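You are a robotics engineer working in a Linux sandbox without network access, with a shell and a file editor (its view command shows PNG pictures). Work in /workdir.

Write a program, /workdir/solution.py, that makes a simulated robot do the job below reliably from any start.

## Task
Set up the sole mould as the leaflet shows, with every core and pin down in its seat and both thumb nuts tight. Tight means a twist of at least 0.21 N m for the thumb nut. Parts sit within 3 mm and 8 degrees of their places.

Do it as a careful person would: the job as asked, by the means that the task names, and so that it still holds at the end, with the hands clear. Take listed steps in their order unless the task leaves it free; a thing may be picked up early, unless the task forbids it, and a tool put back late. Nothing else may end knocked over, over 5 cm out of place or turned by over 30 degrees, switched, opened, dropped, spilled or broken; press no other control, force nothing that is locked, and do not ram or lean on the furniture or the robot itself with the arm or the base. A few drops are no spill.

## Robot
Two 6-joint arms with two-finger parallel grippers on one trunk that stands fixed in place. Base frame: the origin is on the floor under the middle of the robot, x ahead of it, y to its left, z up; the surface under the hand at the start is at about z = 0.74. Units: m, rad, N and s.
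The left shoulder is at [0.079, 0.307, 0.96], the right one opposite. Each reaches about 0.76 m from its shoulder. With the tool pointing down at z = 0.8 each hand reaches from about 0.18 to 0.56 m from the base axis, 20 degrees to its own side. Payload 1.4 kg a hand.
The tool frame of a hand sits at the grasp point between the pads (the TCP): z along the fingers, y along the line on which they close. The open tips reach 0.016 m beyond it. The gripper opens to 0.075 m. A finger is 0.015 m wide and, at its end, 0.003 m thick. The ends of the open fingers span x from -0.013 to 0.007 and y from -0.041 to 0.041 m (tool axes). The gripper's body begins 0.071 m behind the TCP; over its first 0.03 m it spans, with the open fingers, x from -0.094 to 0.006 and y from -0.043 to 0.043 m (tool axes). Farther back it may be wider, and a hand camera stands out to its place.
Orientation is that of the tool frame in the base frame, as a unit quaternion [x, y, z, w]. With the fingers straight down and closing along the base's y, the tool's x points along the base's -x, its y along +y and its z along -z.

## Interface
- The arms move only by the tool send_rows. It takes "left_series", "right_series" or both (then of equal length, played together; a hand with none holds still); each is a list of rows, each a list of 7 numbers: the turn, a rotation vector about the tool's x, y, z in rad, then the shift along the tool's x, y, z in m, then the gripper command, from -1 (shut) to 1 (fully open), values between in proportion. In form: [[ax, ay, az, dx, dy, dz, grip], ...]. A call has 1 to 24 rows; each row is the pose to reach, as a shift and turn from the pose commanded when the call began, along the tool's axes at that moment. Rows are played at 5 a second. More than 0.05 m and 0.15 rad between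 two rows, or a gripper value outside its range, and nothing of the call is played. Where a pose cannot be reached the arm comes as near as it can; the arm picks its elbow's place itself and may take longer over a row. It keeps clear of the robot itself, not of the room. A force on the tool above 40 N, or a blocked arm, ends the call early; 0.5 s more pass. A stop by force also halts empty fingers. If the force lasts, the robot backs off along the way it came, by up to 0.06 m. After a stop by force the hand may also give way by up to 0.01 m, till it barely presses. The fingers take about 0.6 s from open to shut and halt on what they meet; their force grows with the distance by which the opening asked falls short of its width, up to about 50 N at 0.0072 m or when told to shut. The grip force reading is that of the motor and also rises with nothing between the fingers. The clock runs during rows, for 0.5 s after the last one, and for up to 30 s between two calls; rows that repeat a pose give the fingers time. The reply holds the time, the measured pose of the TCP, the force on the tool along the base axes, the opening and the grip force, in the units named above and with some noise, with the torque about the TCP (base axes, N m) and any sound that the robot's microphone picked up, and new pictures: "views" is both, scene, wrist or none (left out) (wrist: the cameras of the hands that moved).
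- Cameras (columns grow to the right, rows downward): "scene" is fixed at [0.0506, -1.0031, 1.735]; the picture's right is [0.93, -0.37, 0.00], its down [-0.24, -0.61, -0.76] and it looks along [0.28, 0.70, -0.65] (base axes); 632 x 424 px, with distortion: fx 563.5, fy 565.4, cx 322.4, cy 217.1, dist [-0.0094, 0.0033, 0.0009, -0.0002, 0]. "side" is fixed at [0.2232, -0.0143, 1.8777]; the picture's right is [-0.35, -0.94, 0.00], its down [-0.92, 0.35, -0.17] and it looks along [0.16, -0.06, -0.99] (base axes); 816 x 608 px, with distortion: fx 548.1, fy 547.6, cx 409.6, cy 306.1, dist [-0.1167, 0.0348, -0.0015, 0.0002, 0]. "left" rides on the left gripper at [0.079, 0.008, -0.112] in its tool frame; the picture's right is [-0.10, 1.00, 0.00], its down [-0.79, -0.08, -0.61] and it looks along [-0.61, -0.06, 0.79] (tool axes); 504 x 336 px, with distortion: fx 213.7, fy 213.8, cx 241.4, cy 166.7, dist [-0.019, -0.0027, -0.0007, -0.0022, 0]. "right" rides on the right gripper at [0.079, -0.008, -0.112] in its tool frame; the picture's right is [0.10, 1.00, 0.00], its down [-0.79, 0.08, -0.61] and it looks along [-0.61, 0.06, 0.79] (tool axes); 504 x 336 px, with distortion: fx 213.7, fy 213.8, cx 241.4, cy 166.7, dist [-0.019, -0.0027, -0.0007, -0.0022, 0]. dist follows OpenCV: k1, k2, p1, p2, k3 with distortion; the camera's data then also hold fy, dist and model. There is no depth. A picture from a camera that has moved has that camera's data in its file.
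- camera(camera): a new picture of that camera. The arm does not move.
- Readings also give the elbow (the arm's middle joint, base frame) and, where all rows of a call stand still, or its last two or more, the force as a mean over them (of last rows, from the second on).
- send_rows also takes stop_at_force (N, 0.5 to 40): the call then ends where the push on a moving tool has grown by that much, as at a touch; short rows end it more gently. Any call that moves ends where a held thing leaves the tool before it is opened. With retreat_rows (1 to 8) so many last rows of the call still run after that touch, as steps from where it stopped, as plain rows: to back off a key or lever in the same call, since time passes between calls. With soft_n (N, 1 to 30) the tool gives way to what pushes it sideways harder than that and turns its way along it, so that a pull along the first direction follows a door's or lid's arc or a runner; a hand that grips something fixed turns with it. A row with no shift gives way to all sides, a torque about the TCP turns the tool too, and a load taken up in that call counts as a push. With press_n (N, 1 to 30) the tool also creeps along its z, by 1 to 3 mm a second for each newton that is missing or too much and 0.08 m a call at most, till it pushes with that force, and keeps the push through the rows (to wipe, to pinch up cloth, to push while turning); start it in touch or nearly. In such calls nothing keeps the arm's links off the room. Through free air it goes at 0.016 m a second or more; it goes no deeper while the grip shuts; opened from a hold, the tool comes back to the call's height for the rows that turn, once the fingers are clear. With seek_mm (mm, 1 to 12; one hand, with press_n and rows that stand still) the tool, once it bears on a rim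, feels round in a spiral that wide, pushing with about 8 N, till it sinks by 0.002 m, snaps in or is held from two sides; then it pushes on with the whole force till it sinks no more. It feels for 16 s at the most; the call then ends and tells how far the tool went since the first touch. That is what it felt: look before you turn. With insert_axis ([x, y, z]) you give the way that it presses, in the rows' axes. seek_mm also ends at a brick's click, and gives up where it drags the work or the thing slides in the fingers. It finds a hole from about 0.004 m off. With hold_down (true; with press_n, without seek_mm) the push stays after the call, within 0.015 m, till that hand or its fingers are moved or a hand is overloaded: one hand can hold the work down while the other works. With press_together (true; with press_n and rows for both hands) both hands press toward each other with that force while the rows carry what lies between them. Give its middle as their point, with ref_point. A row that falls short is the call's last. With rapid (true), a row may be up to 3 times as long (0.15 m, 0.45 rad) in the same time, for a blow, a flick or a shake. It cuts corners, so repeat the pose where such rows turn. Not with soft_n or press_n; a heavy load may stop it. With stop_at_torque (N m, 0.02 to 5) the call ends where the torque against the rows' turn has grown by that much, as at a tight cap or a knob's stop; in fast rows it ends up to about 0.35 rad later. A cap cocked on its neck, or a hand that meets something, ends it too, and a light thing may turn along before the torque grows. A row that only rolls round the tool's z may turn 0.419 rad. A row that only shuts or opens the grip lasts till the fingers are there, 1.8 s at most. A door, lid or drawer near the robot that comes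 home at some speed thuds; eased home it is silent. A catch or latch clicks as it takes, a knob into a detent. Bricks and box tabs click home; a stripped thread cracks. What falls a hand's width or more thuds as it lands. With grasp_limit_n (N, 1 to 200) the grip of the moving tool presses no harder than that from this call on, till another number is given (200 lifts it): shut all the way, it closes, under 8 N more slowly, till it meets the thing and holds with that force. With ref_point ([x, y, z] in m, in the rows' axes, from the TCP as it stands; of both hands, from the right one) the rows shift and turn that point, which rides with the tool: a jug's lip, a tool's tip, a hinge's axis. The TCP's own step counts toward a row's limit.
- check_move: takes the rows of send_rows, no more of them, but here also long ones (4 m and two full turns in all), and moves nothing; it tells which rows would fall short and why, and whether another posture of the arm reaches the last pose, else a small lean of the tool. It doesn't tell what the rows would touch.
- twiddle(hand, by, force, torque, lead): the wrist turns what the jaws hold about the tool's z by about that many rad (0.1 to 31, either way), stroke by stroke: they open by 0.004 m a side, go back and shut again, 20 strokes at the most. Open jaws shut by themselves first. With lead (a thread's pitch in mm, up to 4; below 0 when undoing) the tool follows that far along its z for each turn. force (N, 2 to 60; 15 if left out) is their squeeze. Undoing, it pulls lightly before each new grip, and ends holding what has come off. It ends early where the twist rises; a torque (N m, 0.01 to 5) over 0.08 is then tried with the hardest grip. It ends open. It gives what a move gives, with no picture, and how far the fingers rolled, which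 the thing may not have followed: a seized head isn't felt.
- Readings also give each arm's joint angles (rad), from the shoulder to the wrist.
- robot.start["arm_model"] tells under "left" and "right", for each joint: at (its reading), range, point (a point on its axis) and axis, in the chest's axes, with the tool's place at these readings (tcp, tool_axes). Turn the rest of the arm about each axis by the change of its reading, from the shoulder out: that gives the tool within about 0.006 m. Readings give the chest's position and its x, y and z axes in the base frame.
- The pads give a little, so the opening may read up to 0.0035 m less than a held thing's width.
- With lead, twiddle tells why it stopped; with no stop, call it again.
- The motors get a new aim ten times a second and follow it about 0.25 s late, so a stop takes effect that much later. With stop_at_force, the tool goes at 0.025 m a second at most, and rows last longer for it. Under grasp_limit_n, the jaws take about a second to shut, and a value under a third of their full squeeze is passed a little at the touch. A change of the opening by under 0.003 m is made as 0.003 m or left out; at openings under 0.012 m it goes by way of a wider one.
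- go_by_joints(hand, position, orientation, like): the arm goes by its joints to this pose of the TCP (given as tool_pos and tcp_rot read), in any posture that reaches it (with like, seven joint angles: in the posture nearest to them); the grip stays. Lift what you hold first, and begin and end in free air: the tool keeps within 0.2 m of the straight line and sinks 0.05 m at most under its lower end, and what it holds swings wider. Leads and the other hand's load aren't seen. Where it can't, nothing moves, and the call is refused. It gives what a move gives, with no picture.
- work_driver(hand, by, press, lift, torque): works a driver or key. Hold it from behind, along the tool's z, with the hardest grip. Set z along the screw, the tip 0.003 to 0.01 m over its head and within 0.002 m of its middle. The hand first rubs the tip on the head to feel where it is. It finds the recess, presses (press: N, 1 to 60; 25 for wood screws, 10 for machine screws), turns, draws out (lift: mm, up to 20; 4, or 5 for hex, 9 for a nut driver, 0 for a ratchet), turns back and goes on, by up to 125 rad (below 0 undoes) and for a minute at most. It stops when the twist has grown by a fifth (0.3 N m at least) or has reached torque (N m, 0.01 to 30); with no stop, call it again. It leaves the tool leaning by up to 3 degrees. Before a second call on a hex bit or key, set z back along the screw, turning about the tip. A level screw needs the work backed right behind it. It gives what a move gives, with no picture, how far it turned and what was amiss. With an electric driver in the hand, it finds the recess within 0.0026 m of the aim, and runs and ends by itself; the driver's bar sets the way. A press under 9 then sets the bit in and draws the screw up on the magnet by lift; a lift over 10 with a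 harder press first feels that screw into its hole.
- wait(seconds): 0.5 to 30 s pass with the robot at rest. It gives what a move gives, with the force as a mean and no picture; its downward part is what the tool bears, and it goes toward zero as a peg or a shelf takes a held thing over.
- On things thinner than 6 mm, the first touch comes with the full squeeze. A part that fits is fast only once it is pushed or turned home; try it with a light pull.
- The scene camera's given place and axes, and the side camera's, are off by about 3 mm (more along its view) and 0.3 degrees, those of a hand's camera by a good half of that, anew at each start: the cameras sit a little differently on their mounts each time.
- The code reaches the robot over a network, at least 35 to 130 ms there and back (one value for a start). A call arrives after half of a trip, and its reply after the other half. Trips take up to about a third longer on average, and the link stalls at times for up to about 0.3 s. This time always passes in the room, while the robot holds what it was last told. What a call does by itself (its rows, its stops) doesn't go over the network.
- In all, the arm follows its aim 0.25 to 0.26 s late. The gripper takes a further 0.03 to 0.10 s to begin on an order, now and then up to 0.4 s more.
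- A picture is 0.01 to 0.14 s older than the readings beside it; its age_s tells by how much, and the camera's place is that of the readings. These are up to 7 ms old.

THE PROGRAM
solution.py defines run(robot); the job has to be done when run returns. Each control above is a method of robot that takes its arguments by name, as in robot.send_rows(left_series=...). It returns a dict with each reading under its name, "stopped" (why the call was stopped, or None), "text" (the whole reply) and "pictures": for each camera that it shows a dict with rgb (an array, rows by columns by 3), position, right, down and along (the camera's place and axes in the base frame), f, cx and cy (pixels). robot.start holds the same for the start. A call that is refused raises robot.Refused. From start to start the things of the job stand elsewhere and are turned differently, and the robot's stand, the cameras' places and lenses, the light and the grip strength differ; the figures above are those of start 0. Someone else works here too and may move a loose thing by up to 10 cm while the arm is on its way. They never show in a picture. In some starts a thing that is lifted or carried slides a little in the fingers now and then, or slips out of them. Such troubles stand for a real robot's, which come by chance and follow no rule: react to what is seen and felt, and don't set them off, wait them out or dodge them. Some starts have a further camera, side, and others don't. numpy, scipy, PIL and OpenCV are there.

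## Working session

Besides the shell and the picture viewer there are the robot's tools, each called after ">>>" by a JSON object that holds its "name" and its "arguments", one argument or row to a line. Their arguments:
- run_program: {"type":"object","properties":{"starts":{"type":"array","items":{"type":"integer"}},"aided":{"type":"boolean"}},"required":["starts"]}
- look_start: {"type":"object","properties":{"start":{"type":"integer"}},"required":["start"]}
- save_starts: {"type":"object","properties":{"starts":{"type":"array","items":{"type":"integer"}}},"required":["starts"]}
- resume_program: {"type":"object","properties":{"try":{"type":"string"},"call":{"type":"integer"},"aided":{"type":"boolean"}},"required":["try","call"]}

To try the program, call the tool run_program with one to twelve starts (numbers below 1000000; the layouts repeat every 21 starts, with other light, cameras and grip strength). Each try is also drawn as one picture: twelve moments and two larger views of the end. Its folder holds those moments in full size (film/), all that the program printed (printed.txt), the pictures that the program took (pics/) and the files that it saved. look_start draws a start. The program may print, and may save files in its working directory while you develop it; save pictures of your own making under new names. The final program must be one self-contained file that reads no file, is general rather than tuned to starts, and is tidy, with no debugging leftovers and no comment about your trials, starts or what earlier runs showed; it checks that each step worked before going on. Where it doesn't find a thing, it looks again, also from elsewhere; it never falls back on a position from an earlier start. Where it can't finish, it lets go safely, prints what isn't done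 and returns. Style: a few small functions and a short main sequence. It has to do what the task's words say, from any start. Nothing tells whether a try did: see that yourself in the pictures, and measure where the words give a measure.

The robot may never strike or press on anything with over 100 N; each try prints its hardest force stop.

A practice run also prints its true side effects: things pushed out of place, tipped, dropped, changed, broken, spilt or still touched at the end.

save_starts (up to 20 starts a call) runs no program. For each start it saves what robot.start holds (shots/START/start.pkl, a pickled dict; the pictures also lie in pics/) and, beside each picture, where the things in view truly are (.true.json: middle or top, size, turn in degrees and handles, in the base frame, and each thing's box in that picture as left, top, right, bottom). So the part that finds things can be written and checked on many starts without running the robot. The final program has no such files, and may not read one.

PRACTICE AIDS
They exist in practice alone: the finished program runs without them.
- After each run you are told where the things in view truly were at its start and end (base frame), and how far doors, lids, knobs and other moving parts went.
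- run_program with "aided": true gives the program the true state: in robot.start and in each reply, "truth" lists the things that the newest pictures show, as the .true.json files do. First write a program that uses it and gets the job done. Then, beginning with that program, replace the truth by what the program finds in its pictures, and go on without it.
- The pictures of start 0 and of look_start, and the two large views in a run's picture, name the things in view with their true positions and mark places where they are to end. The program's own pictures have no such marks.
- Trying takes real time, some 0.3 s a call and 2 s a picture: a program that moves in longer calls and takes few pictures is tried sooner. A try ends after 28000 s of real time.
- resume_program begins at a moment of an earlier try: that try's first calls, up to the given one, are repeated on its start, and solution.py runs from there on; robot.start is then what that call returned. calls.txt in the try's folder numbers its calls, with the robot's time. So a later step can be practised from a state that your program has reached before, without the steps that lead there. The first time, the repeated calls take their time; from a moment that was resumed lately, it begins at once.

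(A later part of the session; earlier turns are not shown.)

View /workdir/runs/033_start186/film.png

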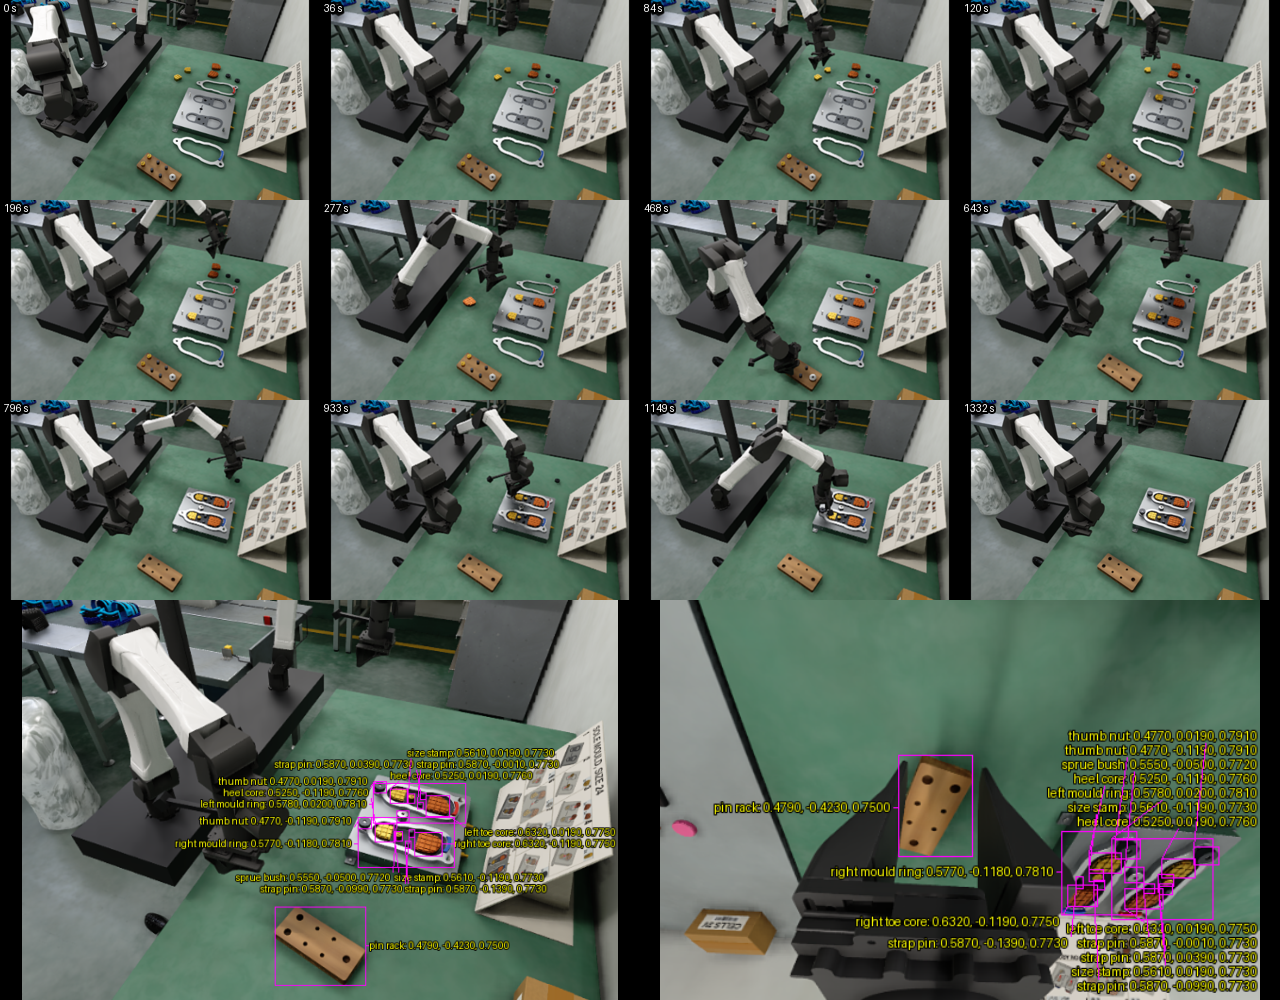

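>>> {"name": "run_program", "arguments": {
  "starts": [196,197,198,199,200,201,202,203,204]
}}

```text
start 196: the program ran to its end; ended at 1169 s after 715 calls; force stops 0; side effects: none; picture: runs/034_start196/film.png
truly, at the start (base frame, m): heel core middle [0.398, 0.151, 0.75], turned -95.0 degrees; left toe core middle [0.555, 0.397, 0.749], turned -80.0 degrees; size stamp middle [0.495, -0.471, 0.761], turned -61.0 degrees; strap pin middle [0.533, -0.45, 0.761], turned -61.0 degrees; strap pin middle [0.553, -0.485, 0.761], turned -61.0 degrees; left mould ring middle [0.571, 0.147, 0.749], turned -93.0 degrees; heel core middle [0.418, 0.312, 0.75], turned -39.0 degrees; right toe core middle [0.559, 0.303, 0.749], turned -102.0 degrees; size stamp middle [0.514, -0.506, 0.761], turned -61.0 degrees; strap pin middle [0.568, -0.43, 0.761], turned -61.0 degrees; strap pin middle [0.588, -0.465, 0.761], turned -61.0 degrees; right mould ring middle [0.48, -0.3, 0.749], turned -95.0 degrees; sprue bush middle [0.615, -0.427, 0.76], turned -61.0 degrees; thumb nut middle [0.73, 0.307, 0.747], turned -91.0 degrees; thumb nut middle [0.678, 0.371, 0.747], turned -103.0 degrees; pin rack middle [0.559, -0.459, 0.75], turned -61.0 degrees
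truly, at the end (base frame, m): heel core middle [0.525, 0.019, 0.776], turned -91.0 degrees; left toe core middle [0.632, 0.019, 0.775], turned -90.0 degrees; size stamp middle [0.561, 0.019, 0.773], turned -89.0 degrees; strap pin middle [0.587, 0.039, 0.773], turned 16.0 degrees; strap pin middle [0.587, -0.001, 0.773], turned -14.0 degrees; left mould ring middle [0.576, 0.02, 0.781], turned -90.0 degrees; heel core middle [0.524, -0.119, 0.776], turned -90.0 degrees; right toe core middle [0.632, -0.119, 0.775], turned -90.0 degrees; size stamp middle [0.561, -0.119, 0.773], turned -88.0 degrees; strap pin middle [0.587, -0.099, 0.773], turned -29.0 degrees; strap pin middle [0.587, -0.139, 0.773], turned -30.0 degrees; right mould ring middle [0.578, -0.118, 0.781], turned -90.0 degrees; sprue bush middle [0.555, -0.05, 0.772], turned -14.0 degrees; thumb nut middle [0.477, -0.119, 0.791], turned -163.0 degrees; thumb nut middle [0.477, 0.019, 0.791], turned -162.0 degrees; pin rack middle [0.558, -0.459, 0.75], turned -61.0 degrees
Trouble with the right heel core: it slipped out of the fingers.
The mould is set up.

start 197: the program ran to its end; ended at 1076 s after 708 calls; force stops 0; side effects: none; picture: runs/034_start197/film.png
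truly, at the start (base frame, m): heel core middle [0.357, 0.202, 0.75], turned -88.0 degrees; left toe core middle [0.598, 0.416, 0.749], turned -97.0 degrees; size stamp middle [0.487, -0.429, 0.761], turned -63.0 degrees; strap pin middle [0.526, -0.409, 0.761], turned -63.0 degrees; strap pin middle [0.544, -0.445, 0.761], turned -63.0 degrees; left mould ring middle [0.546, 0.158, 0.749], turned -91.0 degrees; heel core middle [0.477, 0.404, 0.75], turned -85.0 degrees; right toe core middle [0.576, 0.311, 0.749], turned -94.0 degrees; size stamp middle [0.505, -0.465, 0.761], turned -63.0 degrees; strap pin middle [0.562, -0.391, 0.761], turned -63.0 degrees; strap pin middle [0.58, -0.426, 0.761], turned -63.0 degrees; right mould ring middle [0.538, -0.273, 0.749], turned -90.0 degrees; sprue bush middle [0.608, -0.389, 0.76], turned -63.0 degrees; thumb nut middle [0.747, 0.301, 0.747], turned -76.0 degrees; thumb nut middle [0.696, 0.262, 0.747], turned -94.0 degrees; pin rack middle [0.551, -0.419, 0.75], turned -63.0 degrees
truly, at the end (base frame, m): heel core middle [0.525, 0.019, 0.776], turned -90.0 degrees; left toe core middle [0.633, 0.019, 0.775], turned -90.0 degrees; size stamp middle [0.561, 0.019, 0.773], turned -90.0 degrees; strap pin middle [0.587, 0.039, 0.773], turned -89.0 degrees; strap pin middle [0.587, -0.001, 0.773], turned -13.0 degrees; left mould ring middle [0.577, 0.02, 0.781], turned -90.0 degrees; heel core middle [0.524, -0.119, 0.776], turned -90.0 degrees; right toe core middle [0.632, -0.119, 0.775], turned -91.0 degrees; size stamp middle [0.561, -0.119, 0.773], turned -91.0 degrees; strap pin middle [0.587, -0.099, 0.773], turned -87.0 degrees; strap pin middle [0.587, -0.139, 0.773], turned -28.0 degrees; right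 mould ring middle [0.577, -0.118, 0.781], turned -90.0 degrees; sprue bush middle [0.555, -0.05, 0.772], turned -30.0 degrees; thumb nut middle [0.477, -0.119, 0.791], turned -136.0 degrees; thumb nut middle [0.477, 0.019, 0.791], turned -163.0 degrees; pin rack middle [0.552, -0.418, 0.75], turned -64.0 degrees
The mould is set up.

start 198: the program ran to its end; ended at 1097 s after 728 calls; force stops 0; side effects: none; picture: runs/034_start198/film.png
truly, at the start (base frame, m): heel core middle [0.394, 0.195, 0.75], turned -105.0 degrees; left toe core middle [0.564, 0.373, 0.749], turned -85.0 degrees; size stamp middle [0.48, -0.396, 0.761], turned -117.0 degrees; strap pin middle [0.519, -0.416, 0.761], turned -117.0 degrees; strap pin middle [0.501, -0.452, 0.761], turned -117.0 degrees; left mould ring middle [0.587, 0.167, 0.749], turned -80.0 degrees; heel core middle [0.36, 0.267, 0.75], turned -71.0 degrees; right toe core middle [0.577, 0.289, 0.749], turned -100.0 degrees; size stamp middle [0.462, -0.432, 0.761], turned -117.0 degrees; strap pin middle [0.555, -0.434, 0.761], turned -117.0 degrees; strap pin middle [0.537, -0.47, 0.761], turned -117.0 degrees; right mould ring middle [0.524, -0.296, 0.749], turned -94.0 degrees; sprue bush middle [0.584, -0.47, 0.76], turned -117.0 degrees; thumb nut middle [0.752, 0.255, 0.747], turned -67.0 degrees; thumb nut middle [0.703, 0.334, 0.747], turned -122.0 degrees; pin rack middle [0.526, -0.442, 0.75], turned -117.0 degrees
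truly, at the end (base frame, m): heel core middle [0.524, -0.119, 0.776], turned -91.0 degrees; left toe core middle [0.632, 0.019, 0.775], turned -90.0 degrees; size stamp middle [0.561, -0.119, 0.773], turned -89.0 degrees; strap pin middle [0.587, -0.001, 0.773], turned -92.0 degrees; strap pin middle [0.587, 0.039, 0.773], turned -91.0 degrees; left mould ring middle [0.577, 0.02, 0.781], turned -90.0 degrees; heel core middle [0.525, 0.019, 0.776], turned -90.0 degrees; right toe core middle [0.633, -0.119, 0.776], turned -90.0 degrees; size stamp middle [0.561, 0.019, 0.773], turned -91.0 degrees; strap pin middle [0.587, -0.139, 0.773], turned -89.0 degrees; strap pin middle [0.587, -0.099, 0.773], turned -90.0 degrees; right mould ring middle [0.578, -0.118, 0.781], turned -90.0 degrees; sprue bush middle [0.555, -0.05, 0.772], turned -89.0 degrees; thumb nut middle [0.477, -0.119, 0.791], turned -145.0 degrees; thumb nut middle [0.477, 0.019, 0.791], turned -161.0 degrees; pin rack middle [0.527, -0.44, 0.75], turned -117.0 degrees
Trouble with the right toe core: the hand can't be lined up.
The mould is set up.

start 199: the program ran to its end; ended at 1143 s after 726 calls; force stops 0; side effects: none; picture: runs/034_start199/film.png
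truly, at the start (base frame, m): heel core middle [0.369, 0.181, 0.75], turned -98.0 degrees; left toe core middle [0.586, 0.389, 0.749], turned -80.0 degrees; size stamp middle [0.362, -0.409, 0.761], turned -86.0 degrees; strap pin middle [0.406, -0.406, 0.761], turned -86.0 degrees; strap pin middle [0.408, -0.446, 0.761], turned -86.0 degrees; left mould ring middle [0.681, 0.158, 0.749], turned -87.0 degrees; heel core middle [0.448, 0.224, 0.75], turned -90.0 degrees; right toe core middle [0.549, 0.281, 0.749], turned -100.0 degrees; size stamp middle [0.364, -0.449, 0.761], turned -86.0 degrees; strap pin middle [0.445, -0.404, 0.761], turned -86.0 degrees; strap pin middle [0.448, -0.443, 0.761], turned -86.0 degrees; right mould ring middle [0.583, -0.303, 0.749], turned -90.0 degrees; sprue bush middle [0.489, -0.421, 0.76], turned -86.0 degrees; thumb nut middle [0.761, 0.258, 0.747], turned -84.0 degrees; thumb nut middle [0.755, 0.37, 0.747], turned -94.0 degrees; pin rack middle [0.425, -0.425, 0.75], turned -86.0 degrees
truly, at the end (base frame, m): heel core middle [0.525, 0.019, 0.776], turned -90.0 degrees; left toe core middle [0.632, 0.019, 0.775], turned -90.0 degrees; size stamp middle [0.561, 0.019, 0.773], turned -91.0 degrees; strap pin middle [0.587, 0.039, 0.773], turned -90.0 degrees; strap pin middle [0.587, -0.001, 0.773], turned -89.0 degrees; left mould ring middle [0.577, 0.02, 0.781], turned -90.0 degrees; heel core middle [0.524, -0.119, 0.776], turned -90.0 degrees; right toe core middle [0.632, -0.119, 0.775], turned -90.0 degrees; size stamp middle [0.561, -0.119, 0.773], turned -87.0 degrees; strap pin middle [0.587, -0.099, 0.773], turned -87.0 degrees; strap pin middle [0.587, -0.139, 0.773], turned -92.0 degrees; right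 mould ring middle [0.577, -0.119, 0.781], turned -90.0 degrees; sprue bush middle [0.555, -0.05, 0.772], turned -92.0 degrees; thumb nut middle [0.477, -0.119, 0.791], turned -148.0 degrees; thumb nut middle [0.477, 0.019, 0.791], turned 139.0 degrees; pin rack middle [0.426, -0.424, 0.75], turned -86.0 degrees
The mould is set up.

start 200: the program ran to its end; ended at 1072 s after 674 calls; force stops 0; side effects: none; picture: runs/034_start200/film.png
truly, at the start (base frame, m): heel core middle [0.497, 0.294, 0.75], turned -102.0 degrees; left toe core middle [0.569, 0.419, 0.749], turned -84.0 degrees; size stamp middle [0.448, -0.415, 0.761], turned -112.0 degrees; strap pin middle [0.489, -0.431, 0.761], turned -112.0 degrees; strap pin middle [0.474, -0.468, 0.761], turned -112.0 degrees; left mould ring middle [0.54, 0.169, 0.749], turned -80.0 degrees; heel core middle [0.357, 0.253, 0.75], turned -52.0 degrees; right toe core middle [0.582, 0.29, 0.749], turned -97.0 degrees; size stamp middle [0.433, -0.452, 0.761], turned -112.0 degrees; strap pin middle [0.526, -0.446, 0.761], turned -112.0 degrees; strap pin middle [0.511, -0.483, 0.761], turned -112.0 degrees; right mould ring middle [0.619, -0.299, 0.749], turned -85.0 degrees; sprue bush middle [0.558, -0.48, 0.76], turned -112.0 degrees; thumb nut middle [0.728, 0.306, 0.747], turned -113.0 degrees; thumb nut middle [0.635, 0.385, 0.747], turned -117.0 degrees; pin rack middle [0.498, -0.456, 0.75], turned -112.0 degrees
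truly, at the end (base frame, m): heel core middle [0.525, -0.119, 0.776], turned -90.0 degrees; left toe core middle [0.632, 0.019, 0.775], turned -91.0 degrees; size stamp middle [0.561, -0.119, 0.773], turned -90.0 degrees; strap pin middle [0.587, -0.001, 0.773], turned -95.0 degrees; strap pin middle [0.587, 0.039, 0.773], turned -91.0 degrees; left mould ring middle [0.577, 0.02, 0.781], turned -90.0 degrees; heel core middle [0.525, 0.019, 0.776], turned -90.0 degrees; right toe core middle [0.632, -0.119, 0.775], turned -90.0 degrees; size stamp middle [0.561, 0.019, 0.773], turned -90.0 degrees; strap pin middle [0.587, -0.139, 0.773], turned -92.0 degrees; strap pin middle [0.587, -0.099, 0.773], turned -89.0 degrees; right mould ring middle [0.577, -0.118, 0.781], turned -90.0 degrees; sprue bush middle [0.555, -0.05, 0.772], turned -91.0 degrees; thumb nut middle [0.477, -0.119, 0.791], turned -174.0 degrees; thumb nut middle [0.477, 0.019, 0.791], turned -162.0 degrees; pin rack middle [0.501, -0.45, 0.75], turned -112.0 degrees
Trouble with the left toe core: it has shifted in the fingers.
The mould is set up.

start 201: the program ran to its end; ended at 1090 s after 704 calls; force stops 0; side effects: none; picture: runs/034_start201/film.png
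truly, at the start (base frame, m): heel core middle [0.39, 0.225, 0.75], turned -136.0 degrees; left toe core middle [0.58, 0.396, 0.749], turned -53.0 degrees; size stamp middle [0.472, -0.393, 0.761], turned -120.0 degrees; strap pin middle [0.51, -0.416, 0.761], turned -120.0 degrees; strap pin middle [0.49, -0.45, 0.761], turned -120.0 degrees; left mould ring middle [0.567, 0.16, 0.749], turned -84.0 degrees; heel core middle [0.415, 0.384, 0.75], turned -96.0 degrees; right toe core middle [0.553, 0.28, 0.749], turned -82.0 degrees; size stamp middle [0.452, -0.428, 0.761], turned -120.0 degrees; strap pin middle [0.545, -0.436, 0.761], turned -120.0 degrees; strap pin middle [0.525, -0.47, 0.761], turned -120.0 degrees; right mould ring middle [0.592, -0.242, 0.749], turned -99.0 degrees; sprue bush middle [0.571, -0.474, 0.76], turned -120.0 degrees; thumb nut middle [0.684, 0.258, 0.747], turned -91.0 degrees; thumb nut middle [0.654, 0.32, 0.747], turned -52.0 degrees; pin rack middle [0.516, -0.442, 0.75], turned -120.0 degrees
truly, at the end (base frame, m): heel core middle [0.525, 0.019, 0.776], turned -92.0 degrees; left toe core middle [0.632, 0.019, 0.775], turned -90.0 degrees; size stamp middle [0.561, -0.119, 0.773], turned -91.0 degrees; strap pin middle [0.587, -0.001, 0.773], turned -88.0 degrees; strap pin middle [0.587, 0.039, 0.773], turned -90.0 degrees; left mould ring middle [0.577, 0.02, 0.781], turned -90.0 degrees; heel core middle [0.524, -0.119, 0.776], turned -90.0 degrees; right toe core middle [0.632, -0.119, 0.775], turned -90.0 degrees; size stamp middle [0.561, 0.019, 0.773], turned -88.0 degrees; strap pin middle [0.587, -0.139, 0.773], turned -89.0 degrees; strap pin middle [0.587, -0.099, 0.773], turned -91.0 degrees; right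 mould ring middle [0.577, -0.118, 0.781], turned -90.0 degrees; sprue bush middle [0.555, -0.05, 0.772], turned -88.0 degrees; thumb nut middle [0.477, -0.119, 0.791], turned -142.0 degrees; thumb nut middle [0.477, 0.019, 0.791], turned -106.0 degrees; pin rack middle [0.517, -0.437, 0.75], turned -122.0 degrees
The mould is set up.

start 202: the program ran to its end; ended at 1090 s after 726 calls; force stops 0; side effects: none; picture: runs/034_start202/film.png
truly, at the start (base frame, m): heel core middle [0.409, 0.25, 0.75], turned -98.0 degrees; left toe core middle [0.582, 0.392, 0.749], turned -69.0 degrees; size stamp middle [0.448, -0.43, 0.761], turned -68.0 degrees; strap pin middle [0.489, -0.413, 0.761], turned -68.0 degrees; strap pin middle [0.504, -0.45, 0.761], turned -68.0 degrees; left mould ring middle [0.571, 0.166, 0.749], turned -96.0 degrees; heel core middle [0.445, 0.32, 0.75], turned -58.0 degrees; right toe core middle [0.575, 0.29, 0.749], turned -72.0 degrees; size stamp middle [0.463, -0.467, 0.761], turned -68.0 degrees; strap pin middle [0.526, -0.398, 0.761], turned -68.0 degrees; strap pin middle [0.541, -0.435, 0.761], turned -68.0 degrees; right mould ring middle [0.578, -0.279, 0.749], turned -90.0 degrees; sprue bush middle [0.573, -0.401, 0.76], turned -68.0 degrees; thumb nut middle [0.655, 0.266, 0.747], turned -119.0 degrees; thumb nut middle [0.735, 0.316, 0.747], turned -70.0 degrees; pin rack middle [0.513, -0.425, 0.75], turned -68.0 degrees
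truly, at the end (base frame, m): heel core middle [0.524, 0.019, 0.776], turned -90.0 degrees; left toe core middle [0.633, 0.019, 0.775], turned -90.0 degrees; size stamp middle [0.561, 0.019, 0.773], turned -91.0 degrees; strap pin middle [0.587, 0.039, 0.773], turned -90.0 degrees; strap pin middle [0.587, -0.001, 0.773], turned -90.0 degrees; left mould ring middle [0.577, 0.02, 0.781], turned -90.0 degrees; heel core middle [0.524, -0.119, 0.776], turned -90.0 degrees; right toe core middle [0.632, -0.119, 0.775], turned -90.0 degrees; size stamp middle [0.561, -0.119, 0.773], turned -88.0 degrees; strap pin middle [0.587, -0.099, 0.773], turned -88.0 degrees; strap pin middle [0.587, -0.139, 0.773], turned -89.0 degrees; right mould ring middle [0.577, -0.118, 0.781], turned -90.0 degrees; sprue bush middle [0.555, -0.05, 0.772], turned -88.0 degrees; thumb nut middle [0.477, 0.019, 0.791], turned -163.0 degrees; thumb nut middle [0.477, -0.119, 0.791], turned -131.0 degrees; pin rack middle [0.513, -0.423, 0.75], turned -68.0 degrees
The mould is set up.

start 203: the program ran to its end; ended at 1086 s after 702 calls; force stops 0; side effects: none; picture: runs/034_start203/film.png
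truly, at the start (base frame, m): heel core middle [0.464, 0.275, 0.75], turned -86.0 degrees; left toe core middle [0.563, 0.401, 0.749], turned -94.0 degrees; size stamp middle [0.464, -0.416, 0.761], turned -94.0 degrees; strap pin middle [0.508, -0.419, 0.761], turned -94.0 degrees; strap pin middle [0.505, -0.459, 0.761], turned -94.0 degrees; left mould ring middle [0.554, 0.181, 0.749], turned -90.0 degrees; heel core middle [0.467, 0.405, 0.75], turned -77.0 degrees; right toe core middle [0.575, 0.284, 0.749], turned -103.0 degrees; size stamp middle [0.461, -0.456, 0.761], turned -94.0 degrees; strap pin middle [0.548, -0.422, 0.761], turned -94.0 degrees; strap pin middle [0.545, -0.462, 0.761], turned -94.0 degrees; right mould ring middle [0.467, -0.269, 0.749], turned -104.0 degrees; sprue bush middle [0.588, -0.445, 0.76], turned -94.0 degrees; thumb nut middle [0.773, 0.193, 0.747], turned -63.0 degrees; thumb nut middle [0.678, 0.317, 0.747], turned -111.0 degrees; pin rack middle [0.524, -0.44, 0.75], turned -94.0 degrees
truly, at the end (base frame, m): heel core middle [0.525, 0.019, 0.776], turned -90.0 degrees; left toe core middle [0.633, 0.019, 0.775], turned -90.0 degrees; size stamp middle [0.561, -0.119, 0.773], turned -89.0 degrees; strap pin middle [0.587, -0.001, 0.773], turned -90.0 degrees; strap pin middle [0.587, 0.039, 0.773], turned -92.0 degrees; left mould ring middle [0.577, 0.02, 0.781], turned -90.0 degrees; heel core middle [0.524, -0.119, 0.776], turned -90.0 degrees; right toe core middle [0.632, -0.119, 0.775], turned -90.0 degrees; size stamp middle [0.561, 0.019, 0.773], turned -90.0 degrees; strap pin middle [0.587, -0.139, 0.773], turned -89.0 degrees; strap pin middle [0.587, -0.099, 0.773], turned -89.0 degrees; right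 mould ring middle [0.577, -0.118, 0.781], turned -90.0 degrees; sprue bush middle [0.555, -0.05, 0.772], turned -89.0 degrees; thumb nut middle [0.477, -0.119, 0.791], turned -126.0 degrees; thumb nut middle [0.477, 0.019, 0.791], turned -165.0 degrees; pin rack middle [0.525, -0.444, 0.75], turned -93.0 degrees
Trouble with the right toe core: it is not where it was.
The mould is set up.

start 204: the program ran to its end; ended at 1210 s after 779 calls; force stops 0; side effects: none; picture: runs/034_start204/film.png
truly, at the start (base frame, m): heel core middle [0.371, 0.172, 0.75], turned -116.0 degrees; left toe core middle [0.563, 0.408, 0.749], turned -68.0 degrees; size stamp middle [0.434, -0.385, 0.761], turned -118.0 degrees; strap pin middle [0.473, -0.406, 0.761], turned -118.0 degrees; strap pin middle [0.454, -0.441, 0.761], turned -118.0 degrees; left mould ring middle [0.546, 0.166, 0.749], turned -97.0 degrees; heel core middle [0.371, 0.265, 0.75], turned -104.0 degrees; right toe core middle [0.56, 0.281, 0.749], turned -107.0 degrees; size stamp middle [0.416, -0.42, 0.761], turned -118.0 degrees; strap pin middle [0.508, -0.425, 0.761], turned -118.0 degrees; strap pin middle [0.49, -0.46, 0.761], turned -118.0 degrees; right mould ring middle [0.501, -0.266, 0.749], turned -102.0 degrees; sprue bush middle [0.536, -0.462, 0.76], turned -118.0 degrees; thumb nut middle [0.714, 0.278, 0.747], turned -123.0 degrees; thumb nut middle [0.745, 0.353, 0.747], turned -63.0 degrees; pin rack middle [0.48, -0.432, 0.75], turned -118.0 degrees
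truly, at the end (base frame, m): heel core middle [0.525, 0.019, 0.776], turned -90.0 degrees; left toe core middle [0.632, 0.019, 0.775], turned -90.0 degrees; size stamp middle [0.561, -0.119, 0.773], turned -88.0 degrees; strap pin middle [0.587, -0.001, 0.773], turned -91.0 degrees; strap pin middle [0.587, 0.039, 0.773], turned -91.0 degrees; left mould ring middle [0.576, 0.02, 0.781], turned -90.0 degrees; heel core middle [0.525, -0.119, 0.776], turned -90.0 degrees; right toe core middle [0.632, -0.119, 0.775], turned -90.0 degrees; size stamp middle [0.561, 0.019, 0.773], turned -90.0 degrees; strap pin middle [0.587, -0.139, 0.773], turned -88.0 degrees; strap pin middle [0.587, -0.099, 0.773], turned -89.0 degrees; right mould ring middle [0.577, -0.118, 0.781], turned -90.0 degrees; sprue bush middle [0.555, -0.05, 0.772], turned -90.0 degrees; thumb nut middle [0.477, 0.019, 0.791], turned -147.0 degrees; thumb nut middle [0.477, -0.119, 0.791], turned -128.0 degrees; pin rack middle [0.48, -0.433, 0.75], turned -118.0 degrees
Trouble with the right toe core: it is not where it was.
The mould is set up.
```

```bash
cd /workdir; cmp solution.py old/final_033.py && echo identical; grep -nE 'truth|pickle|open\(|# dev|note\(|start [0-9]|TODO' solution.py; sed -n 1,22p solution.py; pgrep -af exam.py
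```

```text
identical
"""Sets up the sole mould: cores, stamps, pins, bush, rings and thumb nuts, in the leaflet's order.

Parts are found by matching their outlines in the pictures. The same matches teach a Kalman filter how far each
hand lies from where it is read. The soft joints are driven with their friction and their load allowed for.
"""
from contextlib import suppress
from dataclasses import dataclass, replace
from functools import lru_cache
from itertools import product

import cv2
import numpy as np
from scipy import fft
from scipy.spatial.transform import Rotation

UP = np.array([0.0, 0.0, 1.0])
DEG = np.pi / 180
TABLE = 0.74


class Trouble(Exception):
    """A step did not work."""
```

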